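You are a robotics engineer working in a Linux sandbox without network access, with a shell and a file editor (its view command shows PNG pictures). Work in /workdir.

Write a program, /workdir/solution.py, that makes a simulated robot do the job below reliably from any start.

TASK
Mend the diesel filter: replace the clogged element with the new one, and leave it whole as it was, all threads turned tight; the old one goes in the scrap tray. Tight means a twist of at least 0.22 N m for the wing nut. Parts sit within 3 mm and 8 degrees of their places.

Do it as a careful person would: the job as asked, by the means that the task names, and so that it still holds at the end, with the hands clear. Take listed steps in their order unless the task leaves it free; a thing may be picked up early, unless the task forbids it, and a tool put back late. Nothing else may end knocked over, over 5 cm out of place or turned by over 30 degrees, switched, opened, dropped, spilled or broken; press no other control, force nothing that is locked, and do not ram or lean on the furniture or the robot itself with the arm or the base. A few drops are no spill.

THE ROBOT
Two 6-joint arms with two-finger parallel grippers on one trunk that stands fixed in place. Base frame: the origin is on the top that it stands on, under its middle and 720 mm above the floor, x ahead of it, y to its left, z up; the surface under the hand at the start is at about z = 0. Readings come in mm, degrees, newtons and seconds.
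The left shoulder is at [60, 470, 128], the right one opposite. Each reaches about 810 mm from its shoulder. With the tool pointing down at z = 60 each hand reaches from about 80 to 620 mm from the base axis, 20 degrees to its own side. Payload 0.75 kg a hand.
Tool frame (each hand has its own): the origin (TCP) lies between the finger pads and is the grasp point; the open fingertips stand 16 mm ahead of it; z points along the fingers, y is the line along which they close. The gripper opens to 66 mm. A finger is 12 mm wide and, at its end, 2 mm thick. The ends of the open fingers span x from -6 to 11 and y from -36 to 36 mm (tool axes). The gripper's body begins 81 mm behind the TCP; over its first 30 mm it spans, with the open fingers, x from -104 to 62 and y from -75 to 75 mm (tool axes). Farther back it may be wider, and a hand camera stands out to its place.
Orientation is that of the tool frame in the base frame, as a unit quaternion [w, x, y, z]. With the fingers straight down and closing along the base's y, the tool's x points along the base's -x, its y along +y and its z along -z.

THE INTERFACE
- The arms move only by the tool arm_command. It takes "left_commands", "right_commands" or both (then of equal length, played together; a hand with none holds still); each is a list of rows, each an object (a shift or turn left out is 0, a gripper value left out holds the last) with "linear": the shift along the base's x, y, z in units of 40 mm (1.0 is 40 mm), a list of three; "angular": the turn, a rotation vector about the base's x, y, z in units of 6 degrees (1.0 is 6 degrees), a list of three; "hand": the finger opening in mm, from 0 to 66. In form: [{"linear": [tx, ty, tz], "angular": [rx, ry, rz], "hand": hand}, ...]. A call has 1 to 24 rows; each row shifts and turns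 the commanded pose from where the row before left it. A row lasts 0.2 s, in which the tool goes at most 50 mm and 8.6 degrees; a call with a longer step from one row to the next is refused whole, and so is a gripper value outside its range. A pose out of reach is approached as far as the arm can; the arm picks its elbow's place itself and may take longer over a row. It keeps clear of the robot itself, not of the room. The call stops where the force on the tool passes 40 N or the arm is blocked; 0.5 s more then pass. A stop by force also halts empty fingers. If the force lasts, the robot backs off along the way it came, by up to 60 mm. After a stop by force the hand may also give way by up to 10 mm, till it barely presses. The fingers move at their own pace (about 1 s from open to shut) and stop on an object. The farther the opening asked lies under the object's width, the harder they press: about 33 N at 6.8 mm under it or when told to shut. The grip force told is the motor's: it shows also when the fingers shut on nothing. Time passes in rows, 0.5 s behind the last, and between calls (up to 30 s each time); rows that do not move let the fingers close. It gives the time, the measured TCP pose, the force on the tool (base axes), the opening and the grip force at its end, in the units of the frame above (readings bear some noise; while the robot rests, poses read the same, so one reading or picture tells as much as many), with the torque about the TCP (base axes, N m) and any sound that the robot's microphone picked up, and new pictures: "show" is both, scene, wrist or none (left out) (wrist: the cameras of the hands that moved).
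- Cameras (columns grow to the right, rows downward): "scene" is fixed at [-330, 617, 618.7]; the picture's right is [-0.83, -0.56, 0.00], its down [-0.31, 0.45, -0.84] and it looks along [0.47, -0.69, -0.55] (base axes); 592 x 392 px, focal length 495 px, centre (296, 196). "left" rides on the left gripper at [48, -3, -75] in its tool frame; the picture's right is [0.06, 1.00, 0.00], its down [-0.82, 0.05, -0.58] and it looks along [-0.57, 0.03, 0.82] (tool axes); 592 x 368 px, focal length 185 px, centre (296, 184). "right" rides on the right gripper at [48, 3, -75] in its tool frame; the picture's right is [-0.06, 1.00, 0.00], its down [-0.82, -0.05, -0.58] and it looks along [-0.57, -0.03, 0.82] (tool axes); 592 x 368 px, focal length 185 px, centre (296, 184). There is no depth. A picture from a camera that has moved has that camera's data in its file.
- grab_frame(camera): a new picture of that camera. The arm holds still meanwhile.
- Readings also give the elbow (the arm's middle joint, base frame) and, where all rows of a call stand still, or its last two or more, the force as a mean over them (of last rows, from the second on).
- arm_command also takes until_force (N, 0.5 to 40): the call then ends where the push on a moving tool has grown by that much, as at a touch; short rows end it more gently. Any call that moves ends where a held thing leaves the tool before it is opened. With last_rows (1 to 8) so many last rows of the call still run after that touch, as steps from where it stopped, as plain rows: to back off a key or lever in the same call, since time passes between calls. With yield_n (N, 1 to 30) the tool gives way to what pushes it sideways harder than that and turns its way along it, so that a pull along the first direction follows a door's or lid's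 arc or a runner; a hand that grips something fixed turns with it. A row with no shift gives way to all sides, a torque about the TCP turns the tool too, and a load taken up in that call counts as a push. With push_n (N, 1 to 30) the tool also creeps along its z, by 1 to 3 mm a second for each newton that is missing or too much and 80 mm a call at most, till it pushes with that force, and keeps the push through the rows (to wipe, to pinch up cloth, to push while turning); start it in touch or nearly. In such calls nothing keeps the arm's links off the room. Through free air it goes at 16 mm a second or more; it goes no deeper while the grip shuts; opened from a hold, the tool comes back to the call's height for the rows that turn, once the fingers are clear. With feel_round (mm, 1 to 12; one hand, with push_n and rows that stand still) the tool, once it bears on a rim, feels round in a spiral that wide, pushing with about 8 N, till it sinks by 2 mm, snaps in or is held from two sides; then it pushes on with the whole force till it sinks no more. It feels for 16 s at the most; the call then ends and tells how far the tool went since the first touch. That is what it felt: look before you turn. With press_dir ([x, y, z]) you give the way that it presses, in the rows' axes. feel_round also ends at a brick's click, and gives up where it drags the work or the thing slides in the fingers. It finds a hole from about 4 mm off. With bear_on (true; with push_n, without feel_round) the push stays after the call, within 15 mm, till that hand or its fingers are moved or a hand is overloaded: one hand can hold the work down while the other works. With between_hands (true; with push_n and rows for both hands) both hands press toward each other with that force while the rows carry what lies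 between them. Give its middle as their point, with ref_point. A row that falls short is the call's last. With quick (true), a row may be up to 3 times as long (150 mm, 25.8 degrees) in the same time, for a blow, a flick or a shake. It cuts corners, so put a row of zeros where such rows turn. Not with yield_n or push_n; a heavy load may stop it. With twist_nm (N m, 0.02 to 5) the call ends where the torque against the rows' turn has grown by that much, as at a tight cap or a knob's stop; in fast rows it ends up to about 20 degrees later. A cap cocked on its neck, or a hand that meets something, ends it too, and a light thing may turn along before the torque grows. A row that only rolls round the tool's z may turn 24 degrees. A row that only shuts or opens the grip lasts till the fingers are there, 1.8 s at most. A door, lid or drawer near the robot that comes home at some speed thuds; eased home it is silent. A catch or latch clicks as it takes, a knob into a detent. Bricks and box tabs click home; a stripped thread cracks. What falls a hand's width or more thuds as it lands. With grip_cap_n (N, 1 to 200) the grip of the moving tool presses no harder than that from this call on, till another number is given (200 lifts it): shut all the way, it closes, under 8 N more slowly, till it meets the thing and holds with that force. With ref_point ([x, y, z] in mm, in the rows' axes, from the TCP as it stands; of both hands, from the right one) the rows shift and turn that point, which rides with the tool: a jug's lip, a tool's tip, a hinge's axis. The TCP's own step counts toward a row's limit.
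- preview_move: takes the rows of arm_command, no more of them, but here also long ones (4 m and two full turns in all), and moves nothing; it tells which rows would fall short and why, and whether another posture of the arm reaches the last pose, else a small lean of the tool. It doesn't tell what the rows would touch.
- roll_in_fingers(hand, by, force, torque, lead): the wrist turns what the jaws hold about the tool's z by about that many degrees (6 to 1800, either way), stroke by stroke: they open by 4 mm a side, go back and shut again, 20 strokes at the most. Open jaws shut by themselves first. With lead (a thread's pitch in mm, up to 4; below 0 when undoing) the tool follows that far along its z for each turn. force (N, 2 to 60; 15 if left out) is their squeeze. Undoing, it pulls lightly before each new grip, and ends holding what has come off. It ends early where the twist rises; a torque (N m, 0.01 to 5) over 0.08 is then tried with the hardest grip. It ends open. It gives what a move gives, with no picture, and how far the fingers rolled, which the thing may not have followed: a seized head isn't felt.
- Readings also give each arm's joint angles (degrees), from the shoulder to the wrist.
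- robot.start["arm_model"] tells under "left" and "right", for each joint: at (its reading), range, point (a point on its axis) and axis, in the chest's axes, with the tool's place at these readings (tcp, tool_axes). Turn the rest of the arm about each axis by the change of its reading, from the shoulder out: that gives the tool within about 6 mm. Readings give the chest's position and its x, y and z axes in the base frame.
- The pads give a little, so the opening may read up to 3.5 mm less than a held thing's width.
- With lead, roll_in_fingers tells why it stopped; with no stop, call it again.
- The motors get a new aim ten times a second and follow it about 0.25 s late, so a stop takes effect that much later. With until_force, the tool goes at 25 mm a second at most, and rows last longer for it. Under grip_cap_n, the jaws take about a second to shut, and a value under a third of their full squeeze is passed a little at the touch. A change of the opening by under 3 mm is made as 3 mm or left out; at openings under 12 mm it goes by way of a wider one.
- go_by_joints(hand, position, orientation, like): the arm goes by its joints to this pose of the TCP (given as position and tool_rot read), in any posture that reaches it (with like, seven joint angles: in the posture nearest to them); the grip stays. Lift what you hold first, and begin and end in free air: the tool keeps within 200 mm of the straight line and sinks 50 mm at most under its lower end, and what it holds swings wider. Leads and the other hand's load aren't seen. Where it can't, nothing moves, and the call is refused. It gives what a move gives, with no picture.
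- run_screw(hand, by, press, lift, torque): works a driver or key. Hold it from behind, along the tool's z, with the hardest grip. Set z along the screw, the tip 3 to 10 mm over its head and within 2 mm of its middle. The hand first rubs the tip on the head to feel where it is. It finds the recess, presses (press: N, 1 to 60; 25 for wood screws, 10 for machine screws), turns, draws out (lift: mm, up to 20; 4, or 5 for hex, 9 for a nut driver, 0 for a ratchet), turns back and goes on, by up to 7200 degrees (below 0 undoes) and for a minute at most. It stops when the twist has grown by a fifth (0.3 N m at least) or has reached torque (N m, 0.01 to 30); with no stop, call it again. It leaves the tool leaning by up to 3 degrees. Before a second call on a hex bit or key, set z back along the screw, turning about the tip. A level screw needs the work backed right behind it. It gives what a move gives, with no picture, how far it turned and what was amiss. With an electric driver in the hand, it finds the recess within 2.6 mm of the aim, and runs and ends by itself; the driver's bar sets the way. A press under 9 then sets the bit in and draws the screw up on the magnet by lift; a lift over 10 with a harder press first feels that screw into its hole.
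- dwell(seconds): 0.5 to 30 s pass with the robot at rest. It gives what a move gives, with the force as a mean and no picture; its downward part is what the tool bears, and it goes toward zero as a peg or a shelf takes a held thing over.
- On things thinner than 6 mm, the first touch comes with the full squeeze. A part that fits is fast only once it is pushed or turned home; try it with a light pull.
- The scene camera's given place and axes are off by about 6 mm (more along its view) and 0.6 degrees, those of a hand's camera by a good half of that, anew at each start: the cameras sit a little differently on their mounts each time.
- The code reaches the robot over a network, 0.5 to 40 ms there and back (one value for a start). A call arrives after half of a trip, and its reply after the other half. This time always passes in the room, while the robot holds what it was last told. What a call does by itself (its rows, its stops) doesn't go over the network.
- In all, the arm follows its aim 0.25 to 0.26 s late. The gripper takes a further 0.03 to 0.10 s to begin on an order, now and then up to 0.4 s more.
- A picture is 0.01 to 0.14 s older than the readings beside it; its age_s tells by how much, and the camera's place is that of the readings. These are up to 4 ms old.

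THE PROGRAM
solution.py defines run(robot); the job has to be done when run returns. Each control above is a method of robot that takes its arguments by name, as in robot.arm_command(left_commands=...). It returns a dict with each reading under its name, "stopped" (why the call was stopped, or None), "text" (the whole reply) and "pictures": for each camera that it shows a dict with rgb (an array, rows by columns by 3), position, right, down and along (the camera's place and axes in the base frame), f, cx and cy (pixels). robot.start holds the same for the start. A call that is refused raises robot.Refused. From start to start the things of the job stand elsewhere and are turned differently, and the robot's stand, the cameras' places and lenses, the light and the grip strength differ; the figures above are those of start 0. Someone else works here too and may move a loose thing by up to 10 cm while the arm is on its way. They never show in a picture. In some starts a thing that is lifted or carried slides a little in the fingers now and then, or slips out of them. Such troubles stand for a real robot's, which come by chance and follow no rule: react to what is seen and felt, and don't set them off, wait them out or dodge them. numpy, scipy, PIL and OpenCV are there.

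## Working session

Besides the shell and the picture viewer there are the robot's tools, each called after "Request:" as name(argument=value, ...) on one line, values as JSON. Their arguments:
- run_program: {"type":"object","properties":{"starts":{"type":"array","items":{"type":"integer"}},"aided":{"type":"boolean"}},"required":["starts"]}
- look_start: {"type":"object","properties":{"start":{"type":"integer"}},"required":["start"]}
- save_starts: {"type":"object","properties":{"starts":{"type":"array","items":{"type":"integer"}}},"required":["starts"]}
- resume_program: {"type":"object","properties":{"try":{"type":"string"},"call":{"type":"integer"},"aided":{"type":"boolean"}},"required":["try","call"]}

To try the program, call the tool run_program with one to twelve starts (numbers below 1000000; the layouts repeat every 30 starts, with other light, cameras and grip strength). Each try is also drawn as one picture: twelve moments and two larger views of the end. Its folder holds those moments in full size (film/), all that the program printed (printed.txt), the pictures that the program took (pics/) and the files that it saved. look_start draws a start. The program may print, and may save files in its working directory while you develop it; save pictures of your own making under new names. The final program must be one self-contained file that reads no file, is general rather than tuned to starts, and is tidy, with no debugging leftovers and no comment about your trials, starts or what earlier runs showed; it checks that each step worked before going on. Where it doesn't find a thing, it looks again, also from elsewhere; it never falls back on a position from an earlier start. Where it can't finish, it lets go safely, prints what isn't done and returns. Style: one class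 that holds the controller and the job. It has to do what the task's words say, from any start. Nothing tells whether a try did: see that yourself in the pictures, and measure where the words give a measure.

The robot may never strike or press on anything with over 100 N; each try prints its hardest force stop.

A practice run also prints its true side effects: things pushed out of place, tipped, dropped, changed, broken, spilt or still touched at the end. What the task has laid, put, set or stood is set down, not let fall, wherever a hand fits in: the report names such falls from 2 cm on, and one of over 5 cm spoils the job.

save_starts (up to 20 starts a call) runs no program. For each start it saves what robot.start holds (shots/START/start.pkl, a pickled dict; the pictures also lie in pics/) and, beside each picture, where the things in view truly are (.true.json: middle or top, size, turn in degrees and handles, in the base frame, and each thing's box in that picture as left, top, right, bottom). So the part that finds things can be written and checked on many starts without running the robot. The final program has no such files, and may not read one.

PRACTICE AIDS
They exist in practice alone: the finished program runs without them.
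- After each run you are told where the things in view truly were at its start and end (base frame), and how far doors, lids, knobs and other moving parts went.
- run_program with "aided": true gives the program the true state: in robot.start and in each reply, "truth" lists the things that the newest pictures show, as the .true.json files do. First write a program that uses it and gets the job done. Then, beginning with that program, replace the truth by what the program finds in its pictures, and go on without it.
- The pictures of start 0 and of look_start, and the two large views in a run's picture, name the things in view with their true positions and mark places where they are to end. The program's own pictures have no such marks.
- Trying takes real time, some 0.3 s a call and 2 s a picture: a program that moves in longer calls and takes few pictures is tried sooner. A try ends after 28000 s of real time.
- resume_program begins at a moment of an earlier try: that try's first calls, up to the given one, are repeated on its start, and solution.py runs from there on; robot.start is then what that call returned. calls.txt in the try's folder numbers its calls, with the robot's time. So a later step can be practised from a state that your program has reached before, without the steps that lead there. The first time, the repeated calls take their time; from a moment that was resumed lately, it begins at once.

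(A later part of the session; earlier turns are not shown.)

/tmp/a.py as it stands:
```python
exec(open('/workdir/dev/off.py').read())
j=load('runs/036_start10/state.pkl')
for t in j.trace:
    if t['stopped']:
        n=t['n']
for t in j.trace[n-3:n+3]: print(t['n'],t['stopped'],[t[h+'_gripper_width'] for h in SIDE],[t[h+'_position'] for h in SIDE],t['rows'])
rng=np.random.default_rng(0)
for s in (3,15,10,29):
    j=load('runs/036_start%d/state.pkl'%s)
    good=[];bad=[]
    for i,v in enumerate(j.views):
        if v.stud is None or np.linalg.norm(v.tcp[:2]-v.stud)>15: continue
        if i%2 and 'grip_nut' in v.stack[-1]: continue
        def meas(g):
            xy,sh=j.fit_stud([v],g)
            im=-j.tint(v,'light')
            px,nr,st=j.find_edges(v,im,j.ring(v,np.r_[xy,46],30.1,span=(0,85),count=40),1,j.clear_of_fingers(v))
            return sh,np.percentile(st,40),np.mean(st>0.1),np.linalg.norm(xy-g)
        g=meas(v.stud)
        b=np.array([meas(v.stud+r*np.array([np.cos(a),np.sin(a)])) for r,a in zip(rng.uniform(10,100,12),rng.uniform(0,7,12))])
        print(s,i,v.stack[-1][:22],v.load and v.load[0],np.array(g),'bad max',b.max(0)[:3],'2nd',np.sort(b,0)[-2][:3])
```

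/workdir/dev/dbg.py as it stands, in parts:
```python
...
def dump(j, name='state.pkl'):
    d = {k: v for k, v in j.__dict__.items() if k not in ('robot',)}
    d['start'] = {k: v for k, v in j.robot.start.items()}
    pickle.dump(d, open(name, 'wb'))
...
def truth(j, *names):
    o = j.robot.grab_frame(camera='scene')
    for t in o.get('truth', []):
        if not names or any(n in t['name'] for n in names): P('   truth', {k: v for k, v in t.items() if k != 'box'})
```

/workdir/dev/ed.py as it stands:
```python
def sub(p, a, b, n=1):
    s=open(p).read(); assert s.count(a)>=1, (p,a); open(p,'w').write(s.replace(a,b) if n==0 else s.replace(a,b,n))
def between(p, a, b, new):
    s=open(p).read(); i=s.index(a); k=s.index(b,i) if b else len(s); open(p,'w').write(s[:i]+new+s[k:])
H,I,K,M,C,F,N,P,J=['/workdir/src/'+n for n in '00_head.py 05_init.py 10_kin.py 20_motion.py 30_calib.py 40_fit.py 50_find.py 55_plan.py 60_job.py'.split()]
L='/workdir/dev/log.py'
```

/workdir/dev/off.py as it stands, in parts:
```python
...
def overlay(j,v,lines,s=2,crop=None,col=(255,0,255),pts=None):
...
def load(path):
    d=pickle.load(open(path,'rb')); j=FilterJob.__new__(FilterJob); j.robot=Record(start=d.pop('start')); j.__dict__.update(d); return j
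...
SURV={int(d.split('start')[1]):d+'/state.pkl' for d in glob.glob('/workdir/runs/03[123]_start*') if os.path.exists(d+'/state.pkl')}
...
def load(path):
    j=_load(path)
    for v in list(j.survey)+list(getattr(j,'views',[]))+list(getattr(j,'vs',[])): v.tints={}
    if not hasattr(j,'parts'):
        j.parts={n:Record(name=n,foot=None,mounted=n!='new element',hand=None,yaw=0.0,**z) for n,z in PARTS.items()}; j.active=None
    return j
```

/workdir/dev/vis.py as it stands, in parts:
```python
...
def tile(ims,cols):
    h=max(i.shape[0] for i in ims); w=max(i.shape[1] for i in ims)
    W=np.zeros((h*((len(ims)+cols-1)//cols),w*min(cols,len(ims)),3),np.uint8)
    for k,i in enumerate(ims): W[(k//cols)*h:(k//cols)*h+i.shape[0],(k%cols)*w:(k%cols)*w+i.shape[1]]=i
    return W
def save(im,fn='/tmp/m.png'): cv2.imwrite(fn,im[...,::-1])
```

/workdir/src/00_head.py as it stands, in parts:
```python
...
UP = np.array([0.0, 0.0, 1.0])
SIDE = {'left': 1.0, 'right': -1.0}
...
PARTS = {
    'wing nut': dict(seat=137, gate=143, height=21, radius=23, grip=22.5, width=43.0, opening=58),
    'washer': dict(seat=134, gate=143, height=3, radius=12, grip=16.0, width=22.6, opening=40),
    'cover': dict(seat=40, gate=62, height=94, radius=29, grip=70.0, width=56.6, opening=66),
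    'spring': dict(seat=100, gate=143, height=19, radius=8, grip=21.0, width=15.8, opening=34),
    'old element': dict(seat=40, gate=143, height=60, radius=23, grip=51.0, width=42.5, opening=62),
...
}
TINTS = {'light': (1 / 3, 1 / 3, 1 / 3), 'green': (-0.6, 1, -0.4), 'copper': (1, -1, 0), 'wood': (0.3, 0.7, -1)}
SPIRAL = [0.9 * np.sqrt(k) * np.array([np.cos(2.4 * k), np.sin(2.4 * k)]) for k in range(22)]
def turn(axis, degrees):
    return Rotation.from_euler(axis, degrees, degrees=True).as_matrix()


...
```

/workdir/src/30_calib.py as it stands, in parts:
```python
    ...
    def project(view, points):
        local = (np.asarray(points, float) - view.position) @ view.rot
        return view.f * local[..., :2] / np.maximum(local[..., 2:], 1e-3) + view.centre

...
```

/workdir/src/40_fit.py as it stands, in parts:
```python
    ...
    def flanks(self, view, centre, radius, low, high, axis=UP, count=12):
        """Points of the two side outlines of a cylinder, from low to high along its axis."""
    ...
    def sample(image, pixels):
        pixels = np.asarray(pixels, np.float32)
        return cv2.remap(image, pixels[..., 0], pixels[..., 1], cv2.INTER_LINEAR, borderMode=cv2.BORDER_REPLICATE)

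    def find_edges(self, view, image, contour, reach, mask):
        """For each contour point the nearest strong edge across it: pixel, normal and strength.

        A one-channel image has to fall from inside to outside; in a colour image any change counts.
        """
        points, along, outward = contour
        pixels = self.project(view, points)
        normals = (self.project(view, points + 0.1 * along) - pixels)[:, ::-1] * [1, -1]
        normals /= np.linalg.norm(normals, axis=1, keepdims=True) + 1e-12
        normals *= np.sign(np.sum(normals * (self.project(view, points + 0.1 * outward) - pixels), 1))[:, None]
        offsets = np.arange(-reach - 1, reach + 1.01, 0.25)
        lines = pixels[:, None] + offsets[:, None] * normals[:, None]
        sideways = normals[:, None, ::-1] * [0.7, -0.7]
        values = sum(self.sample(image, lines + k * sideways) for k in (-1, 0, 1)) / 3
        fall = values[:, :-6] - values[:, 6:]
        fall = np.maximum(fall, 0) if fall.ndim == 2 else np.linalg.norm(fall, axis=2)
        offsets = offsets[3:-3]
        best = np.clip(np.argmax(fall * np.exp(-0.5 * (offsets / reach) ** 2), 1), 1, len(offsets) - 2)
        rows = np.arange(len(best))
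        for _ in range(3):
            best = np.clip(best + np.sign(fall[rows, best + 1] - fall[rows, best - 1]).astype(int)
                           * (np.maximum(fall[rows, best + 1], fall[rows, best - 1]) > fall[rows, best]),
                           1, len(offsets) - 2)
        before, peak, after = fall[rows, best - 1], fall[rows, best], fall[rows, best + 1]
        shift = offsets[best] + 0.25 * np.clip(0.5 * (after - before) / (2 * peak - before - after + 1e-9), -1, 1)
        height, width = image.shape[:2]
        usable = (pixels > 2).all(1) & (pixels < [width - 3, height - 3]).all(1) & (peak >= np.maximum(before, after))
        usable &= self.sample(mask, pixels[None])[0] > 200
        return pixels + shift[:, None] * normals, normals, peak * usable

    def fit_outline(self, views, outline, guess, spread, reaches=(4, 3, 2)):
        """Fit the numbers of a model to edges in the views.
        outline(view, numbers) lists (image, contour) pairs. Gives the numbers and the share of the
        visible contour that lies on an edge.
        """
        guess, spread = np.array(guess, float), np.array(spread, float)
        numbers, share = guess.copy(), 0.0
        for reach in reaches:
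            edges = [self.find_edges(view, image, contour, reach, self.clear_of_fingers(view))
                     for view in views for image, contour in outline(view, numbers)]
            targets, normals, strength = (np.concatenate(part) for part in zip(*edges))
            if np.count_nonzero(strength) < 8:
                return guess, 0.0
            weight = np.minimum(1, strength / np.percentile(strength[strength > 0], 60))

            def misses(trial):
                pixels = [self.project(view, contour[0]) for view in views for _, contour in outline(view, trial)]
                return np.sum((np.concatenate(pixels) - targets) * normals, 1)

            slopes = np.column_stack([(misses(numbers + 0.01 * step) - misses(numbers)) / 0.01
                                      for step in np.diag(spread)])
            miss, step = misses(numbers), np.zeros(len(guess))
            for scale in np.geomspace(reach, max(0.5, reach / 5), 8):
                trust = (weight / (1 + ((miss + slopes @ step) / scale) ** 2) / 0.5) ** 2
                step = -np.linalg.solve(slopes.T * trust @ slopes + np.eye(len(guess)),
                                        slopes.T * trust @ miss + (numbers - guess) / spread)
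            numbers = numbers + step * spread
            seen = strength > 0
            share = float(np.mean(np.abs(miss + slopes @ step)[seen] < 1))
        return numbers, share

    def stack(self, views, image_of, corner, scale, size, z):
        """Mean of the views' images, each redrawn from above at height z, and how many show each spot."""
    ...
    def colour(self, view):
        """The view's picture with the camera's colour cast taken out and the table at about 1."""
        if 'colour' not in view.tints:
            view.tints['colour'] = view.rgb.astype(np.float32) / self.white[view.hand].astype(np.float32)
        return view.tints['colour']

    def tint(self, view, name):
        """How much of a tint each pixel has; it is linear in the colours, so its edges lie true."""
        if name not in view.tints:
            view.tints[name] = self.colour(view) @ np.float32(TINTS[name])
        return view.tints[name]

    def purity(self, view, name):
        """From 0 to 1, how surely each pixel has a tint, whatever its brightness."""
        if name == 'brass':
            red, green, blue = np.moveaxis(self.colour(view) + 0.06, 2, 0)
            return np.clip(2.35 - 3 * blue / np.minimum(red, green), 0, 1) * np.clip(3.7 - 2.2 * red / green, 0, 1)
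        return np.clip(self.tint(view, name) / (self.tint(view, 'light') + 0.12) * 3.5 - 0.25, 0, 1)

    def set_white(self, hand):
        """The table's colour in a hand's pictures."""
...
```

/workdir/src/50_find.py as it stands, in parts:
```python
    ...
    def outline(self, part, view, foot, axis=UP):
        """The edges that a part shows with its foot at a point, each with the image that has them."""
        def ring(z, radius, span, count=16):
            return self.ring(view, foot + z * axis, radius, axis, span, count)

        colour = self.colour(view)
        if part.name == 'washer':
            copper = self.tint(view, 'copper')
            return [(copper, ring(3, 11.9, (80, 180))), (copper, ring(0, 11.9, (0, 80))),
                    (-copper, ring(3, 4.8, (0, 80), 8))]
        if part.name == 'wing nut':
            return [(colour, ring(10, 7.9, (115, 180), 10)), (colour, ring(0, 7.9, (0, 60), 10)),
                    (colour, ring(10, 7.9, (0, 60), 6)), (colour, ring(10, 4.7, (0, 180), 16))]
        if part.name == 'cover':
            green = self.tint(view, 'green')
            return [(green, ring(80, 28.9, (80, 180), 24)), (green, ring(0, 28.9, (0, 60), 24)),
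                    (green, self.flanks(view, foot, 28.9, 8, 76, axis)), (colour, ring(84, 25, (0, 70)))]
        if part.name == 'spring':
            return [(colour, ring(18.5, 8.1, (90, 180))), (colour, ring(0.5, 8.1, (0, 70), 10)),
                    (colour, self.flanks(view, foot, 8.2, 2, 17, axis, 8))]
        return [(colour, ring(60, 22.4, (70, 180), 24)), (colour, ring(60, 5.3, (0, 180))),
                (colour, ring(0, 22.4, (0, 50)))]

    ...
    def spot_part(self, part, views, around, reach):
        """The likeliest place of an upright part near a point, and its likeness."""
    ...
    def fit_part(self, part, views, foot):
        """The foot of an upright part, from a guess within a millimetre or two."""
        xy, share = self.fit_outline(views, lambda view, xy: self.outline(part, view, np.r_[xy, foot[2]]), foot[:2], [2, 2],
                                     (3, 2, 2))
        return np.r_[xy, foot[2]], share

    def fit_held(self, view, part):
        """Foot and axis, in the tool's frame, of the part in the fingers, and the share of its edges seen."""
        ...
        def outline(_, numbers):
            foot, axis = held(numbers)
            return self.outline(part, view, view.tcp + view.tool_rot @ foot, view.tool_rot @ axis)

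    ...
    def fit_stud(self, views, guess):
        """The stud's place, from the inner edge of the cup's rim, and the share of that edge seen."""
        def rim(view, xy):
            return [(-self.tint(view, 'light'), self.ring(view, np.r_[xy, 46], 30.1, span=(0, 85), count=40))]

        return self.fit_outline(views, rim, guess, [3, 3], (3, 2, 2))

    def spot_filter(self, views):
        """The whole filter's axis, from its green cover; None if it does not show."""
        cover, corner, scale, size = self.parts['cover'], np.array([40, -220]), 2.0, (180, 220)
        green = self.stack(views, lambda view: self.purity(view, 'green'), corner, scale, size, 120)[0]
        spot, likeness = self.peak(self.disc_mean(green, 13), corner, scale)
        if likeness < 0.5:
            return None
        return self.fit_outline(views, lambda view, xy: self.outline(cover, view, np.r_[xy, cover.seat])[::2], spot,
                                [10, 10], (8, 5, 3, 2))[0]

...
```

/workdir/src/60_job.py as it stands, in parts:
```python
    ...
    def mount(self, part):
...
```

```bash
cd /workdir && sed -i "s/^for t in j.trace\[n-3:n+3\]: print/for t in [t for t in j.trace[n-4:n+3] if 'left_position' in t]: print/" /tmp/a.py && python3 /tmp/a.py
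```

```text
186 None [66.0, 42.5] [[231.2, 330.7, 297.7], [250.0, -201.0, 186.5]] 7
187 None [66.0, 42.5] [[231.2, 330.7, 297.7], [249.7, -201.5, 186.0]] 1
189 stopped in row 8 (right hand): the held thing left the tool; the commanded pose is now the measured one [66.0, 8.7] [[231.2, 330.7, 297.7], [248.4, -205.8, 45.7]] 8
190 None [66.0, 0.0] [[231.2, 330.7, 297.7], [248.3, -205.9, 45.7]] 1
191 None [66.0, 58.0] [[231.2, 330.7, 297.7], [248.3, -205.9, 45.7]] 1
192 None [66.0, 58.0] [[231.2, 330.7, 297.7], [249.8, -201.7, 189.9]] 17
3 16 unscrew_nut(left) None [0.74 0.21 0.78 0.19] bad max [0.74 0.01 0.25] 2nd [0.71 0.   0.2 ]
3 17 unscrew_nut(left) None [0.79 0.16 0.65 0.47] bad max [0.87 0.02 0.35] 2nd [0.84 0.01 0.33]
3 18 grip_nut(left, -10.62) None [0.89 0.21 0.85 0.63] bad max [0.76 0.01 0.2 ] 2nd [0.76 0.01 0.12]
3 20 grip_nut(left, -100.38 None [0.89 0.3  0.88 0.09] bad max [0.77 0.   0.3 ] 2nd [0.72 0.   0.12]
3 22 grip_nut(left, -100.22 None [0.82 0.32 0.82 0.17] bad max [0.75 0.   0.23] 2nd [0.74 0.   0.15]
3 24 grip_nut(left, -100.79 None [0.89 0.31 0.85 0.49] bad max [0.74 0.02 0.23] 2nd [0.72 0.   0.1 ]
3 26 grip_nut(left, -100.54 None [0.87 0.29 0.88 0.2 ] bad max [0.82 0.   0.28] 2nd [0.71 0.   0.28]
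3 29 take_off(left, washer, None [0.87 0.26 0.78 0.08] bad max [0.83 0.03 0.17] 2nd [0.81 0.01 0.15]
3 31 take_off(right, cover, None [0.92 0.47 0.8  0.63] bad max [0.71 0.01 0.28] 2nd [0.71 0.   0.2 ]
3 33 take_off(right, spring None [1.   0.61 1.   0.69] bad max [0.72 0.   0.28] 2nd [0.71 0.   0.25]
3 35 take_off(right, old el None [1.   0.75 1.   0.22] bad max [0.81 0.   0.35] 2nd [0.77 0.   0.35]
3 39 find_tip(left, R) new element [0.95 0.55 0.97 2.28] bad max [0.88 0.55 0.97] 2nd [0.72 0.01 0.33]
3 40 mount(new element) None [0.95 0.51 1.   0.14] bad max [0.75 0.   0.23] 2nd [0.73 0.   0.17]
3 42 find_tip(right, R) spring [0.97 0.62 0.97 2.26] bad max [0.87 0.01 0.3 ] 2nd [0.83 0.   0.25]
3 43 mount(spring) None [0.93 0.69 0.95 0.4 ] bad max [0.91 0.   0.38] 2nd [0.78 0.   0.33]
3 45 find_tip(right, R) cover [0.93 0.75 0.97 0.21] bad max [0.84 0.04 0.5 ] 2nd [0.83 0.02 0.35]
3 46 mount(cover) None [0.92 0.51 0.9  0.43] bad max [0.83 0.   0.25] 2nd [0.76 0.   0.23]
3 48 find_tip(left, R) washer [0.95 0.26 0.9  0.92] bad max [0.74 0.   0.17] 2nd [0.74 0.   0.15]
3 49 mount(washer) None [0.95 0.33 0.93 0.19] bad max [0.93 0.03 0.23] 2nd [0.8  0.01 0.1 ]
3 51 find_tip(left, R) wing nut [0.86 0.3  0.78 0.31] bad max [0.81 0.02 0.17] 2nd [0.74 0.   0.15]
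3 52 grip_nut(left, 79.94) None [0.94 0.3  0.8  0.22] bad max [0.81 0.   0.25] 2nd [0.79 0.   0.17]
3 54 grip_nut(left, 80.67) None [0.92 0.34 0.82 0.18] bad max [0.79 0.02 0.15] 2nd [0.75 0.01 0.15]
3 56 grip_nut(left, 81.57) None [0.89 0.32 0.75 0.1 ] bad max [0.76 0.   0.2 ] 2nd [0.74 0.   0.2 ]
3 58 grip_nut(left, 80.51) None [0.91 0.3  0.72 0.25] bad max [0.71 0.   0.07] 2nd [0.68 0.   0.05]
3 60 fasten(wing nut) None [0.9  0.29 0.9  0.24] bad max [0.8  0.   0.28] 2nd [0.69 0.   0.23]
15 16 unscrew_nut(left) None [0.88 0.44 0.88 0.58] bad max [0.76 0.   0.28] 2nd [0.76 0.   0.23]
15 17 unscrew_nut(left) None [0.93 0.43 0.93 0.52] bad max [0.86 0.   0.23] 2nd [0.82 0.   0.17]
15 18 grip_nut(left, 10.04) None [0.97 0.51 0.93 0.03] bad max [0.86 0.   0.35] 2nd [0.74 0.   0.3 ]
15 20 grip_nut(left, -100.76 None [0.95 0.39 0.93 0.34] bad max [0.8  0.01 0.3 ] 2nd [0.76 0.   0.3 ]
15 22 grip_nut(left, -100.65 None [0.97 0.41 0.95 0.45] bad max [0.72 0.   0.2 ] 2nd [0.69 0.   0.17]
15 24 grip_nut(left, -100.45 None [0.92 0.39 0.88 0.14] bad max [0.74 0.01 0.25] 2nd [0.71 0.   0.17]
15 26 grip_nut(left, -100.85 None [1.   0.37 0.97 0.06] bad max [0.83 0.01 0.17] 2nd [0.8  0.01 0.12]
15 29 take_off(left, washer, None [0.93 0.46 0.95 0.4 ] bad max [0.81 0.01 0.2 ] 2nd [0.76 0.   0.17]
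15 31 take_off(left, cover,  None [0.97 0.45 0.95 0.42] bad max [0.75 0.01 0.47] 2nd [0.75 0.   0.2 ]
15 33 take_off(right, spring None [1.   0.92 1.   0.68] bad max [0.77 0.02 0.25] 2nd [0.68 0.01 0.25]
15 35 take_off(right, old el None [1.   0.99 1.   0.15] bad max [0.76 0.02 0.47] 2nd [0.72 0.02 0.38]
15 39 find_tip(left, R) new element [0.97 0.59 0.97 1.1 ] bad max [0.85 0.01 0.42] 2nd [0.82 0.   0.35]
15 40 mount(new element) None [1.   0.56 1.   0.29] bad max [0.73 0.   0.25] 2nd [0.71 0.   0.2 ]
15 42 find_tip(right, R) spring [1.   0.86 1.   0.47] bad max [0.73 0.01 0.42] 2nd [0.7  0.   0.28]
15 43 find_tip(right, R) spring [1.   0.84 0.97 0.62] bad max [0.81 0.02 0.23] 2nd [0.77 0.02 0.23]
15 44 find_tip(right, R) spring [1.   0.71 1.   0.25] bad max [0.78 0.01 0.35] 2nd [0.74 0.01 0.33]
15 45 mount(spring) None [1.   0.88 1.   0.3 ] bad max [0.85 0.02 0.4 ] 2nd [0.81 0.02 0.35]
15 47 find_tip(left, R) cover [1.   0.58 1.   0.85] bad max [0.9 0.  0.4] 2nd [0.79 0.   0.23]
15 48 find_tip(left, R) cover [0.95 0.52 0.93 0.4 ] bad max [0.81 0.01 0.2 ] 2nd [0.69 0.   0.1 ]
15 49 mount(cover) None [0.9  0.46 0.88 0.93] bad max [0.7  0.02 0.3 ] 2nd [0.7  0.   0.23]
15 51 find_tip(left, R) washer [0.92 0.39 0.9  0.36] bad max [0.82 0.01 0.15] 2nd [0.74 0.   0.15]
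15 52 mount(washer) None [0.9  0.45 0.9  0.21] bad max [0.82 0.02 0.2 ] 2nd [0.8  0.01 0.12]
15 54 find_tip(left, R) wing nut [0.85 0.46 0.88 0.5 ] bad max [0.75 0.   0.28] 2nd [0.68 0.   0.28]
15 56 grip_nut(left, 80.98) None [0.93 0.47 0.93 1.89] bad max [0.77 0.01 0.15] 2nd [0.73 0.   0.15]
15 58 grip_nut(left, 80.29) None [0.97 0.46 0.97 1.55] bad max [0.78 0.02 0.15] 2nd [0.77 0.01 0.12]
15 60 grip_nut(left, 81.48) None [0.95 0.42 0.95 0.07] bad max [0.83 0.02 0.23] 2nd [0.79 0.01 0.1 ]
15 62 grip_nut(left, 81.03) None [0.95 0.42 0.95 1.16] bad max [0.81 0.   0.3 ] 2nd [0.72 0.   0.2 ]
15 63 fasten(wing nut) None [0.9  0.36 0.93 0.55] bad max [0.84 0.02 0.17] 2nd [0.81 0.01 0.17]
10 16 unscrew_nut(right) None [0.88 0.47 0.9  0.39] bad max [0.89 0.01 0.45] 2nd [0.72 0.   0.33]
10 17 unscrew_nut(right) None [0.95 0.33 0.88 0.35] bad max [0.81 0.01 0.3 ] 2nd [0.72 0.   0.28]
10 18 grip_nut(right, -15.24 None [0.95 0.42 0.93 0.34] bad max [0.86 0.01 0.25] 2nd [0.78 0.   0.2 ]
10 20 grip_nut(right, -80.65 None [0.92 0.53 0.9  0.13] bad max [0.81 0.   0.3 ] 2nd [0.75 0.   0.2 ]
10 22 grip_nut(right, -80.33 None [0.92 0.45 0.93 0.34] bad max [0.79 0.02 0.1 ] 2nd [0.78 0.01 0.1 ]
10 24 grip_nut(right, -80.24 None [0.93 0.5  0.93 0.1 ] bad max [0.76 0.   0.17] 2nd [0.73 0.   0.12]
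10 26 grip_nut(right, -80.81 None [0.95 0.48 0.93 0.23] bad max [0.83 0.01 0.2 ] 2nd [0.77 0.   0.15]
10 32 take_off(right, washer None [0.97 0.38 0.85 0.11] bad max [0.78 0.02 0.2 ] 2nd [0.75 0.   0.17]
10 34 take_off(right, cover, None [1.   0.39 0.88 0.26] bad max [0.77 0.   0.2 ] 2nd [0.71 0.   0.15]
10 36 take_off(right, spring None [1.   0.62 1.   0.57] bad max [0.86 0.   0.17] 2nd [0.76 0.   0.17]
10 38 take_off(right, old el None [1.   0.53 1.   0.19] bad max [1.   0.   0.23] 2nd [0.8 0.  0.2]
10 42 find_tip(left, R) new element [0.97 0.65 0.95 0.35] bad max [0.81 0.01 0.3 ] 2nd [0.79 0.   0.23]
10 43 find_tip(left, R) new element [0.82 0.66 0.9  0.61] bad max [0.71 0.01 0.28] 2nd [0.68 0.   0.2 ]
10 44 mount(new element) None [1.   0.68 1.   0.12] bad max [0.77 0.01 0.28] 2nd [0.75 0.   0.28]
10 46 find_tip(right, R) spring [1.   0.58 1.   0.49] bad max [0.85 0.01 0.28] 2nd [0.79 0.   0.15]
10 47 mount(spring) None [1.   0.59 1.   0.42] bad max [0.81 0.01 0.3 ] 2nd [0.8  0.   0.25]
10 49 find_tip(right, R) cover [1.   0.62 1.   0.31] bad max [0.88 0.   0.3 ] 2nd [0.82 0.   0.17]
10 50 mount(cover) None [0.97 0.43 0.82 0.69] bad max [0.75 0.02 0.25] 2nd [0.73 0.01 0.23]
29 16 unscrew_nut(left) None [0.82 0.34 0.78 0.79] bad max [0.82 0.05 0.38] 2nd [0.77 0.   0.17]
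29 17 unscrew_nut(left) None [0.95 0.41 0.93 0.63] bad max [0.76 0.   0.25] 2nd [0.69 0.   0.2 ]
29 18 grip_nut(left, 5.55) None [1.   0.33 0.85 0.13] bad max [0.92 0.01 0.35] 2nd [0.79 0.   0.25]
29 20 grip_nut(left, -100.40 None [0.82 0.28 0.7  0.37] bad max [0.78 0.01 0.15] 2nd [0.72 0.   0.12]
29 22 grip_nut(left, -100.24 None [0.72 0.27 0.72 0.14] bad max [0.78 0.01 0.17] 2nd [0.77 0.   0.15]
29 24 grip_nut(left, -100.82 None [0.93 0.1  0.6  0.15] bad max [0.81 0.04 0.25] 2nd [0.74 0.01 0.1 ]
29 26 grip_nut(left, -100.26 None [0.71 0.16 0.68 0.16] bad max [0.83 0.   0.25] 2nd [0.8  0.   0.12]
29 29 take_off(left, washer, None [0.8  0.32 0.88 0.38] bad max [0.79 0.02 0.28] 2nd [0.77 0.   0.12]
29 31 take_off(left, cover,  None [0.76 0.33 0.7  0.39] bad max [0.72 0.01 0.15] 2nd [0.7 0.  0.1]
```

```bash
cd /workdir && cat > /tmp/e.py <<'EOF'
exec(open('/workdir/dev/ed.py').read())
sub(F,'''        """For each contour point the nearest strong edge across it: pixel, normal and strength.
''','''        """For each contour point the nearest strong edge across it: pixel, normal, strength, and if it is in view.
''')
sub(F,'''        usable = (pixels > 2).all(1) & (pixels < [width - 3, height - 3]).all(1) & (peak >= np.maximum(before, after))
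        usable &= self.sample(mask, pixels[None])[0] > 200
        return pixels + shift[:, None] * normals, normals, peak * usable
''','''        seen = (pixels > 2).all(1) & (pixels < [width - 3, height - 3]).all(1) & (self.sample(mask, pixels[None])[0] > 200)
        return pixels + shift[:, None] * normals, normals, peak * seen * (peak >= np.maximum(before, after)), seen
''')
sub(F,'targets, normals, strength = (','targets, normals, strength, seen = (')
sub(F,'''            seen = strength > 0
            share = float(np.mean(np.abs(miss + slopes @ step)[seen] < 1))
''','''            share = float(np.mean(((np.abs(miss + slopes @ step) < 1) & (strength > FAINT))[seen]))
''')
sub(H,"TINTS = ","FAINT = 0.06                # an edge with less contrast than this does not count\nTINTS = ")
EOF
python3 /tmp/e.py; cat > /tmp/a.py <<'EOF'
exec(open('/workdir/dev/off.py').read())
rng=np.random.default_rng(0)
J={s:load('runs/036_start%d/state.pkl'%s) for s in (3,15,10,29)}
for FAINT in (0.03,0.06,0.1,0.15):
    G=[];B=[]
    for s,j in J.items():
        for i,v in enumerate(j.views):
            if v.stud is None or np.linalg.norm(v.tcp[:2]-v.stud)>15: continue
            G.append(j.fit_stud([v],v.stud)[1])
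            B+=[ (lambda r:r[1] if np.linalg.norm(r[0]-v.stud)>3 else 0)(j.fit_stud([v],v.stud+r*np.array([np.cos(a),np.sin(a)]))) for r,a in zip(rng.uniform(10,100,6),rng.uniform(0,7,6))]
    print(FAINT,np.sort(G)[:8],np.sort(B)[-8:],len(G),len(B))
for FAINT in (0.03,0.06,0.1):
  print(FAINT)
  R={}
  for s,j in J.items():
    for i,v in enumerate(j.views):
        if v.load:
            p=j.parts[v.load[0]]; p.held_foot,p.held_axis=v.load[1:]
            g=j.fit_held(v,p)[2]; b=[]
            for d in ([0,0,-7],[0,0,7],[5,0,0],[-5,0,0]):
                p.held_foot=v.load[1]+d; f,a,sh=j.fit_held(v,p); b.append(sh if np.linalg.norm(f-v.load[1])>2.5 else 0)
            R.setdefault(p.name,[]).append((g,max(b)))
  for n,r in R.items(): r=np.array(r); print('  ',n,np.sort(r[:,0]),np.sort(r[:,1]))
EOF
python3 /tmp/a.py
```

```text
0.03 [0.57 0.6  0.62 0.62 0.62 0.62 0.62 0.65] [0.49 0.5  0.5  0.5  0.5  0.53 0.53 0.55] 108 648
0.06 [0.57 0.6  0.62 0.62 0.62 0.62 0.62 0.65] [0.4  0.4  0.42 0.45 0.47 0.5  0.53 0.62] 108 648
0.1 [0.57 0.6  0.6  0.6  0.62 0.62 0.62 0.65] [0.38 0.4  0.43 0.43 0.47 0.48 0.5  0.56] 108 648
0.15 [0.57 0.57 0.57 0.57 0.57 0.6  0.6  0.62] [0.35 0.35 0.35 0.35 0.4  0.4  0.45 0.56] 108 648
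0.03
   wing nut [0.62 0.71 0.74 0.83 0.9  0.93] [0.57 0.6  0.6  0.62 0.67 0.88]
   washer [0.52 0.88 0.92 0.96 1.   1.  ] [0.42 0.71 0.71 0.75 0.96 1.  ]
   cover [0.58 0.64 0.71 0.78 0.79 0.8  0.82 0.87] [0.56 0.58 0.6  0.61 0.64 0.67 0.7  0.73]
   spring [0.47 0.47 0.47 0.6  0.67 0.71 0.75 0.88] [0.61 0.64 0.69 0.71 0.73 0.75 0.8  0.8 ]
   old element [0.73 0.82 0.84] [0.56 0.67 0.78]
   new element [0.67 0.72 0.72 0.78] [0.43 0.58 0.65 0.72]
0.06
   wing nut [0.62 0.71 0.74 0.83 0.9  0.93] [0.52 0.6  0.6  0.6  0.6  0.88]
   washer [0.48 0.88 0.92 0.93 1.   1.  ] [0.42 0.71 0.71 0.71 0.93 1.  ]
   cover [0.43 0.49 0.49 0.56 0.57 0.57 0.59 0.75] [0.35 0.36 0.37 0.4  0.41 0.47 0.49 0.55]
   spring [0.47 0.47 0.47 0.6  0.67 0.71 0.75 0.88] [0.57 0.61 0.67 0.69 0.71 0.73 0.75 0.8 ]
   old element [0.73 0.82 0.84] [0.44 0.67 0.72]
   new element [0.64 0.72 0.72 0.78] [0.36 0.54 0.65 0.65]
0.1
   wing nut [0.62 0.69 0.74 0.83 0.9  0.93] [0.48 0.5  0.52 0.6  0.6  0.88]
   washer [0.22 0.72 0.73 0.89 0.92 0.96] [0.21 0.38 0.71 0.71 0.78 0.89]
   cover [0.   0.06 0.12 0.22 0.22 0.26 0.41 0.54] [0.05 0.05 0.07 0.14 0.18 0.23 0.3  0.35]
   spring [0.47 0.47 0.47 0.6  0.67 0.71 0.75 0.88] [0.56 0.57 0.6  0.65 0.67 0.67 0.73 0.75]
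   old element [0.73 0.82 0.84] [0.44 0.67 0.7 ]
   new element [0.62 0.7  0.72 0.78] [0.36 0.54 0.61 0.65]
```

```bash
cd /workdir && cat > /tmp/e.py <<'EOF'
exec(open('/workdir/dev/ed.py').read())
sub(H,"FAINT = 0.06 ","FAINT = 0.1  ")
sub(H,"'green': (-0.6, 1, -0.4), 'copper': (1, -1, 0), 'wood': (0.3, 0.7, -1)}","'green': (-2.1, 3.5, -1.4), 'copper': (3.5, -3.5, 0), 'wood': (1.05, 2.45, -3.5)}")
sub(F," + 0.12) * 3.5 - 0.25"," + 0.12) - 0.25")
EOF
python3 /tmp/e.py; cat > /tmp/a.py <<'EOF'
exec(open('/workdir/dev/off.py').read())
ims=[]
for s in (3,15,10):
    j=load('runs/036_start%d/state.pkl'%s); p=j.parts['cover']
    vs=[v for v in j.views if v.load and v.load[0]=='cover'][:1]+[v for v in j.views if v.stack and v.stack[-1].startswith('mount(cover')]
    for v in vs:
        if v.load:
            p.held_foot,p.held_axis=v.load[1:]; f,a,sh=j.fit_held(v,p); print(s,v.load[1],f,a,sh, v.tcp[2]-v.truth['filter cover']['centre'][2]+47)
            foot,ax=v.tcp+v.tool_rot@f,v.tool_rot@a
        else:
            foot,sh=j.fit_part(p,[v],np.r_[v.stud,40]); ax=UP; print(s,foot,v.stud,sh)
        pts=np.concatenate([j.project(v,c[0]) for _,c in j.outline(p,v,foot,ax)])
        v.rgb=np.uint8(255*(v.rgb/255)**0.6)
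        ims.append(cv2.resize(overlay(j,v,[],s=3,crop=(foot+60*ax,120 if v.load else 80),pts=pts),(620,620)))
save(tile(ims[:4],2))
EOF
python3 /tmp/a.py
```

```text
3 [ 7.31 -0.   68.91] [ 7.04  0.12 66.41] [-0.09  0.   -1.  ] 0.8676470588235294 68.92021708018851
3 [127.51  32.52  40.  ] [126.96  32.89] 0.7613636363636364
15 [ 1.87  0.   68.72] [ 1.9   0.27 67.72] [-0.01  0.   -1.  ] 0.6086956521739131 69.25610173845422
15 [242.21   7.48  40.  ] [242.57   6.63] 0.7613636363636364
10 [ 0.94 -0.   68.21] [-1.07  0.83 67.33] [ 0.02  0.   -1.  ] 0.7916666666666666 69.857020554612
10 [229.12 -32.72  40.  ] [229.1  -33.21] 0.8068181818181818
```

View /tmp/m.png

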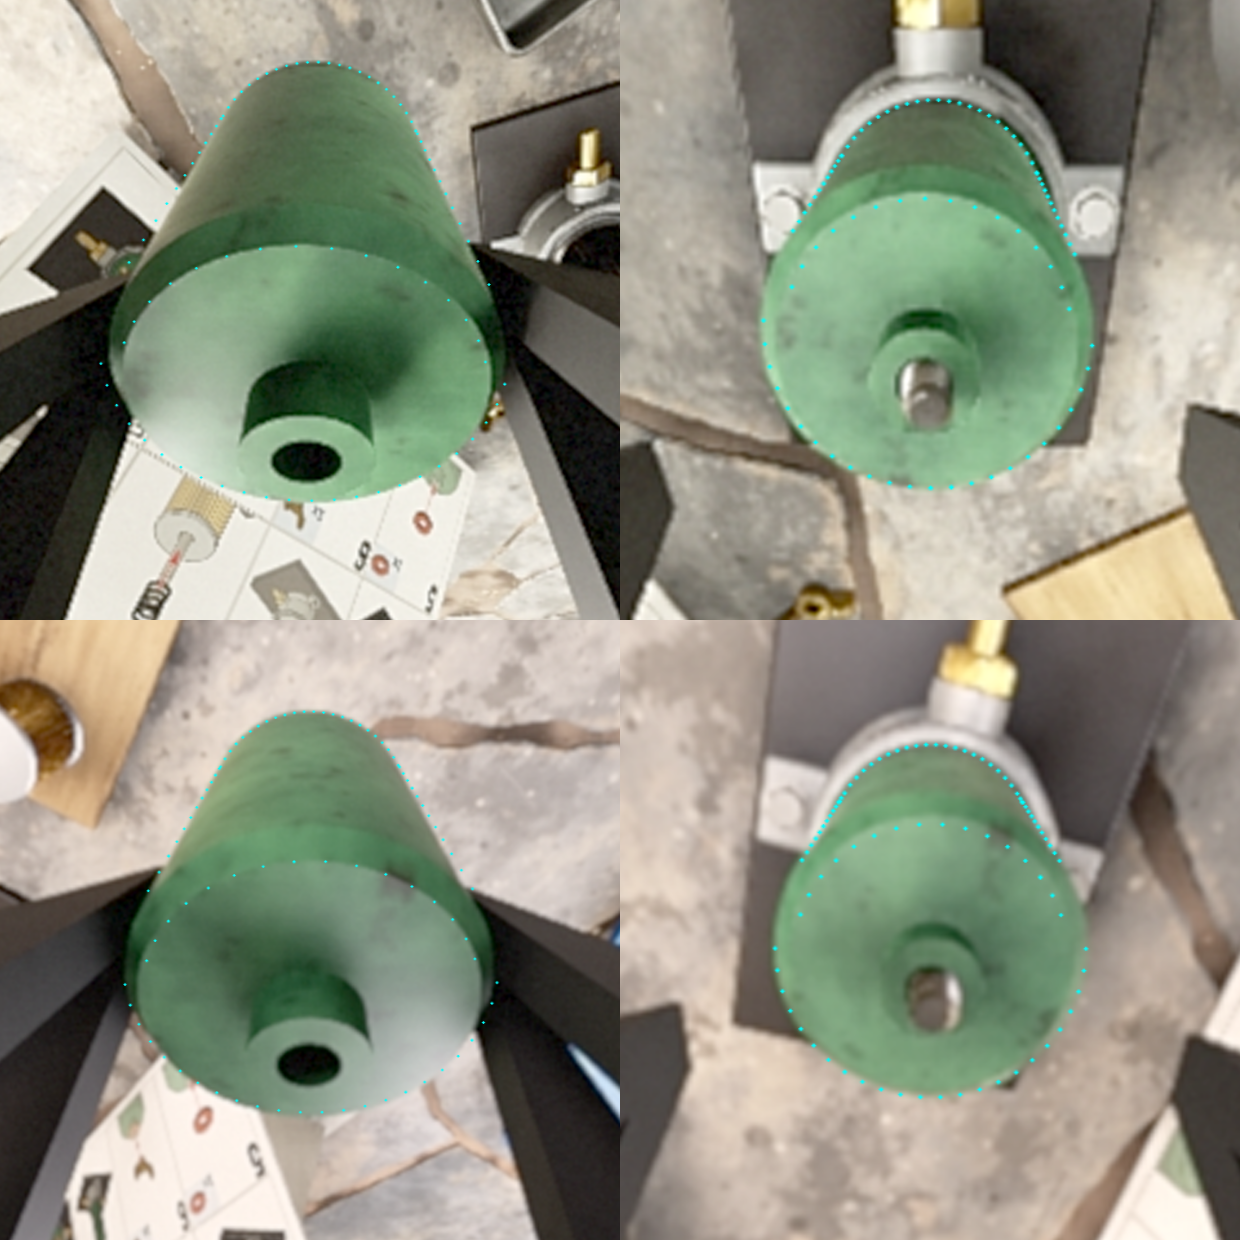

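```bash
cd /workdir && cat > /tmp/a.py <<'EOF'
exec(open('/workdir/dev/off.py').read())
ims=[]
names='zs rw zt rt zb rh rb'.split(); G0=np.array([77,28.85,84,25,94,4.7,9.0])
def model(j,v,foot,ax,G,held):
    zs,rw,zt,rt,zb,rh,rb=G
    ring=lambda z,r,span,c=16:j.ring(v,foot+z*ax,r,ax,span,c)
    g=j.tint(v,'green'); c=j.colour(v)
    L=[(g,ring(0,rw,(0,55),20)),(g,j.flanks(v,foot,rw,8,70,ax)),(c,ring(zt,rt,(0,75))),(c,ring(zb,rb,(0,70),8))]
    if held: L+=[(-j.tint(v,'light'),ring(zb,rh,(0,180),12)),(c,ring(zt,rt,(120,180),8)),(c,ring(zs,rw,(0,50),8))]
    else: L+=[(g,ring(zs,rw,(75,110),8)),(c,ring(zs,rw,(0,50),8))]
    return L
for s in (3,15,10,29):
    j=load('runs/036_start%d/state.pkl'%s); p=j.parts['cover']
    vs=[v for v in j.views if v.load and v.load[0]=='cover']+[v for v in j.views if v.stack and (v.stack[-1].startswith('mount(cover') or v.stack[-1].startswith('fetch') and 'cover' in v.stack[-1] or v.stack[-1].startswith('take_off') and 'cover' in v.stack[-1])]
    for v in vs:
        if v.load:
            f0=v.load[1].copy(); a0=v.load[2]
            def pose(n):
                sw=turn('y',n[3]); return v.tcp+v.tool_rot@(n[:3]+sw@f0), v.tool_rot@sw@a0
            sp=[1.5,.3,.7,1.5]
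        else:
            f0=v.feet['cover'][0] if v.stack[-1].startswith('fetch') else np.r_[v.stud,40]
            pose=lambda n:(f0+n[:3],UP); sp=[2,2,.3,.01]
        n,sh=j.fit_outline([v],lambda vv,n:model(j,vv,*pose(n),n[4:],bool(v.load)),np.r_[0,0,0,0,G0],sp+[2,.3,1,1,.3,.5,.5],(5,3,2))
        print(s,v.stack[-1][:14],n[:4],n[4:],'%.2f'%sh, v.load and '%.1f'%(v.tcp[2]-v.truth['filter cover']['centre'][2]+47-v.load[1][2]))
        foot,ax=pose(n)
        pts=np.concatenate([j.project(v,c[0]) for _,c in model(j,v,foot,ax,n[4:],bool(v.load))])
        v.rgb=np.uint8(255*(v.rgb/255)**0.6)
        ims.append(cv2.resize(overlay(j,v,[],s=3,crop=(foot+60*ax,120 if v.load else 80),pts=pts),(620,620)))
save(tile(ims[:4],2))
EOF
python3 /tmp/a.py
```

```text
3 set_down(right [-0.35  0.34 -0.1   0.12] [78.68 28.85 83.88 26.11 93.99  4.62  9.14] 0.90 0.0
3 find_tip(right [-0.64  0.12 -0.15 -0.34] [76.47 28.8  84.04 25.57 94.05  4.55  8.92] 0.83 1.3
3 take_off(right [0.34 0.72 0.06 0.  ] [80.37 29.04 83.93 25.9  93.99  4.7   8.94] 0.94 None
3 fetch(right, c [ 0.09 -0.14  0.04  0.  ] [79.3  28.95 84.   25.93 93.98  4.7   9.04] 0.93 None
3 mount(cover) [ 0.72 -0.34  0.06  0.  ] [80.18 29.04 84.03 25.88 94.    4.7   8.89] 0.92 None
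15 set_down(left, [ 0.21  0.1   0.12 -0.09] [76.98 28.77 83.81 25.87 93.99  4.46  9.03] 0.87 0.5
15 find_tip(left, [-1.11 -0.   -0.19  0.02] [77.08 28.89 83.98 25.6  94.01  4.54  8.98] 0.80 0.4
15 find_tip(left, [ 0.04  0.04  0.77 -1.25] [76.86 28.71 83.77 25.04 93.86  4.44  8.9 ] 0.77 2.2
15 take_off(left, [ 0.02 -0.64  0.03  0.  ] [80.09 28.91 83.84 26.23 93.95  4.7   9.4 ] 0.83 None
15 fetch(left, co [-0.05  0.2  -0.    0.  ] [78.23 28.77 84.09 26.1  93.96  4.7   9.14] 0.90 None
15 mount(cover) [-0.33  0.63  0.03  0.  ] [79.97 28.93 83.83 26.42 93.94  4.7   9.52] 0.83 None
10 set_down(right [ 0.68  0.62  0.02 -2.38] [77.87 29.02 84.68 25.42 93.89  4.48  9.27] 0.77 1.7
10 find_tip(right [-0.04  0.36 -1.24 -0.37] [77.06 29.3  83.97 26.34 94.18  4.59  9.3 ] 0.85 -1.7
10 take_off(right [-0.01  0.53  0.01  0.  ] [80.21 28.74 83.8  26.29 93.96  4.7   9.3 ] 0.90 None
10 fetch(right, c [0.44 0.12 0.04 0.  ] [78.65 28.92 84.14 26.33 93.98  4.7   9.12] 0.93 None
10 mount(cover) [-0.3   0.28  0.02  0.  ] [80.72 28.8  83.76 26.23 93.97  4.7   9.24] 0.96 None
29 set_down(left, [ 0.19 -0.5  -0.03 -0.44] [80.19 28.98 83.63 25.92 93.94  4.48  9.16] 0.79 0.7
29 take_off(left, [0.51 0.28 0.05 0.  ] [79.78 29.01 84.   26.2  93.97  4.7   9.24] 0.82 None
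```

```bash
cd /workdir && cat > /tmp/a.py <<'EOF'
exec(open('/workdir/dev/off.py').read())
R={}
for s in sorted(SURV):
    j=load(SURV[s])
    if not j.white:
        for h in SIDE: j.set_white(h)
    R[s]=j.spot_filter(j.survey)
pickle.dump(R,open(sys.argv[1],'wb'))
EOF
python3 /tmp/a.py /tmp/f0.pkl
cat > /tmp/e.py <<'EOF'
exec(open('/workdir/dev/ed.py').read())
between(N,"            return [(green, ring(80","        if part.name == 'spring'","""            return [(green, ring(0, 28.9, (0, 55), 20)), (green, self.flanks(view, foot, 28.9, 8, 70, axis)),
                    (green, ring(84, 26.2, (130, 180), 8)), (colour, ring(84, 26, (0, 75))),
                    (colour, ring(94, 9, (0, 70), 8)), (colour, ring(94, 4.5, (0, 180), 10))]
""")
sub(N,"cover.seat])[::2]","cover.seat])[:3]")
EOF
python3 /tmp/e.py;python3 /tmp/a.py /tmp/f1.pkl; python3 -c "
import pickle,numpy as np
a=pickle.load(open('/tmp/f0.pkl','rb'));b=pickle.load(open('/tmp/f1.pkl','rb'))
print(np.round([np.linalg.norm(a[s]-b[s]) for s in a],1))"
cat > /tmp/a.py <<'EOF'
exec(open('/workdir/dev/off.py').read())
for s in (3,15,10,29):
    j=load('runs/036_start%d/state.pkl'%s)
    for i,v in enumerate(j.views):
        t=v.stack[-1] if v.stack else ''
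        name=next((n for n in PARTS if n in t),None)
        if t.startswith(('mount','take_off','fasten')):
            p=j.parts[name]; st=j.fit_stud([v],v.stud)[0]; out=[]
            for dz in (0,6):
                g=np.r_[st,p.seat+dz]
                n,sh=j.fit_outline([v],lambda vv,n:j.outline(p,vv,n),g,[1,1,4],(4,3,2))
                out+=[n-np.r_[st,p.seat],round(sh,2)]
            print(s,i,t[:28].ljust(28),*out,[round(j.spot_part(p,[v],np.r_[st,p.seat+dz],3)[1],2) for dz in (0,3,6,10)])
        if v.load and v.load[0]=='cover':
            p=j.parts['cover']; p.held_foot,p.held_axis=v.load[1:]; f,a,sh=j.fit_held(v,p); print('   held',v.load[1],f,a,'%.2f'%sh, '%.1f'%(v.tcp[2]-v.truth['filter cover']['centre'][2]+47))
EOF
python3 /tmp/a.py
```

```text
[ 0.2  0.8  0.3  0.1  0.1  0.3  0.1  0.   0.1  0.3  1.3  0.5  0.1  0.2
  0.9  0.3  0.3  0.1  0.2  0.2  0.2 15.8  0.2  0.   0.3  0.3  0.1  0.1
  0.3]
3 29 take_off(left, washer, 0)    [ 0.39 -0.32 -0.34] 1.0 [ 0.37 -0.24 -0.08] 1.0 [0.81, 0.81, 0.82, 0.78]
3 31 take_off(right, cover, 6.00) [-0.01  0.11  0.73] 0.92 [-0.01  0.09  0.8 ] 0.92 [0.8, 0.81, 0.82, 0.77]
   held [ 7.31 -0.   68.91] [ 7.1   0.29 68.87] [-0.11  0.   -0.99] 1.00 68.9
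3 33 take_off(right, spring, 0)   [ 0.41 -0.03 -3.11] 0.48 [ 0.83  2.27 12.85] 0.45 [0.44, 0.44, 0.43, 0.4]
3 35 take_off(right, old element, [ 0.29 -0.43  0.89] 0.93 [ 0.28 -0.47  1.05] 0.93 [0.8, 0.74, 0.71, 0.63]
3 40 mount(new element)           [0.64 1.76 3.04] 0.88 [0.6  1.81 3.3 ] 0.8 [0.8, 0.79, 0.75, 0.69]
3 43 mount(spring)                [-0.09  0.13  2.98] 0.64 [-0.07 -0.22  4.27] 0.71 [0.48, 0.44, 0.47, 0.44]
   held [ 7.94  0.   69.15] [ 6.9   0.12 69.35] [-0.1  0.  -1. ] 0.86 70.4
3 46 mount(cover)                 [0.56 0.08 0.57] 0.92 [0.56 0.05 0.68] 0.92 [0.77, 0.79, 0.8, 0.76]
3 49 mount(washer)                [ 0.82  0.02 -0.73] 0.97 [ 0.81  0.07 -0.47] 0.97 [0.8, 0.82, 0.82, 0.7]
3 60 fasten(wing nut)             [ 1.11 -0.25 -1.81] 0.45 [ 0.45 -0.29  8.08] 0.57 [0.68, 0.66, 0.63, 0.52]
15 29 take_off(left, washer, 0)    [ 0.5  -0.22 -0.84] 0.97 [ 0.45  0.   -0.24] 1.0 [0.81, 0.81, 0.81, 0.69]
15 31 take_off(left, cover, 2.00)  [ 0.22 -0.09 -0.7 ] 0.84 [ 0.19 -0.04 -0.45] 0.84 [0.79, 0.81, 0.81, 0.73]
   held [ 1.87  0.   68.72] [ 1.78  0.11 69.06] [-0.03  0.   -1.  ] 0.85 69.3
15 33 take_off(right, spring, 0)   [ 1.61 -0.3  -2.73] 0.6 [ 1.49 -0.72 -1.36] 0.6 [0.55, 0.62, 0.53, 0.47]
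15 35 take_off(right, old element, [ 0.28 -0.42  0.57] 0.89 [ 0.22 -0.49  0.86] 0.89 [0.66, 0.62, 0.58, 0.42]
15 40 mount(new element)           [-0.61  0.33  2.64] 0.89 [-0.65  0.41  2.86] 0.91 [0.73, 0.72, 0.7, 0.63]
15 45 mount(spring)                [ 0.19  1.31 -2.78] 0.67 [-0.22  1.73 10.3 ] 0.52 [0.57, 0.55, 0.54, 0.42]
   held [ 2.47  0.   69.31] [ 1.53  0.09 69.72] [-0.04  0.   -1.  ] 0.86 69.7
   held [ 1.4  -0.1  67.62] [ 0.59  0.05 69.9 ] [-0.02  0.   -1.  ] 0.77 69.8
15 49 mount(cover)                 [-0.05 -0.09 -0.91] 0.87 [-0.05 -0.04 -0.72] 0.86 [0.8, 0.82, 0.8, 0.72]
15 52 mount(washer)                [ 0.18  0.15 -0.81] 0.93 [ 0.12  0.32 -0.35] 0.93 [0.78, 0.8, 0.8, 0.59]
15 63 fasten(wing nut)             [ 0.65 -0.25 -1.4 ] 0.69 [ 0.85  0.84 11.46] 0.52 [0.71, 0.69, 0.66, 0.46]
10 32 take_off(right, washer, 0)   [-0.29 -0.13  1.14] 1.0 [-0.33 -0.21  1.48] 1.0 [0.83, 0.83, 0.84, 0.81]
10 34 take_off(right, cover, 0.00) [0.03 0.08 2.05] 0.81 [0.02 0.03 2.34] 0.79 [0.74, 0.76, 0.77, 0.76]
   held [ 0.94 -0.   68.21] [-1.09  0.66 68.02] [ 0.03  0.   -1.  ] 0.88 69.9
10 36 take_off(right, spring, 0)   [ 1.08 -0.69 -2.54] 0.55 [ 0.81 -1.3  -0.31] 0.52 [0.59, 0.61, 0.65, 0.56]
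10 38 take_off(right, old element, [-0.19 -0.31 -0.18] 0.91 [-0.23 -0.37  0.1 ] 0.91 [0.7, 0.66, 0.64, 0.55]
10 44 mount(new element)           [-0.51 -0.34  0.77] 0.82 [-0.53 -0.31  0.9 ] 0.82 [0.69, 0.68, 0.64, 0.46]
10 47 mount(spring)                [-0.57  1.08  0.37] 0.67 [-0.86  0.45  4.43] 0.67 [0.62, 0.62, 0.6, 0.58]
   held [ 0.88  0.   69.73] [ 1.15  0.43 68.23] [-0.01  0.   -1.  ] 0.86 68.1
10 50 mount(cover)                 [-0.04  0.73  1.72] 0.91 [-0.02  0.66  2.3 ] 0.92 [0.74, 0.76, 0.76, 0.76]
29 29 take_off(left, washer, 0)    [ 0.17 -0.58 -1.98] 0.9 [ 0.14 -0.3  -1.2 ] 0.9 [0.74, 0.75, 0.73, 0.58]
29 31 take_off(left, cover, 0.00)  [0.21 0.51 0.47] 0.77 [0.21 0.57 0.82] 0.74 [0.79, 0.81, 0.8, 0.78]
   held [ 0.75  0.   70.03] [ 0.96 -0.43 70.03] [ 0.  0. -1.] 0.58 70.8
29 33 take_off(left, spring, 0)    [0. 0. 0.] 0.0 [0. 0. 6.] 0.0 [0.0, 0.0, 0.0, 0.0]
```

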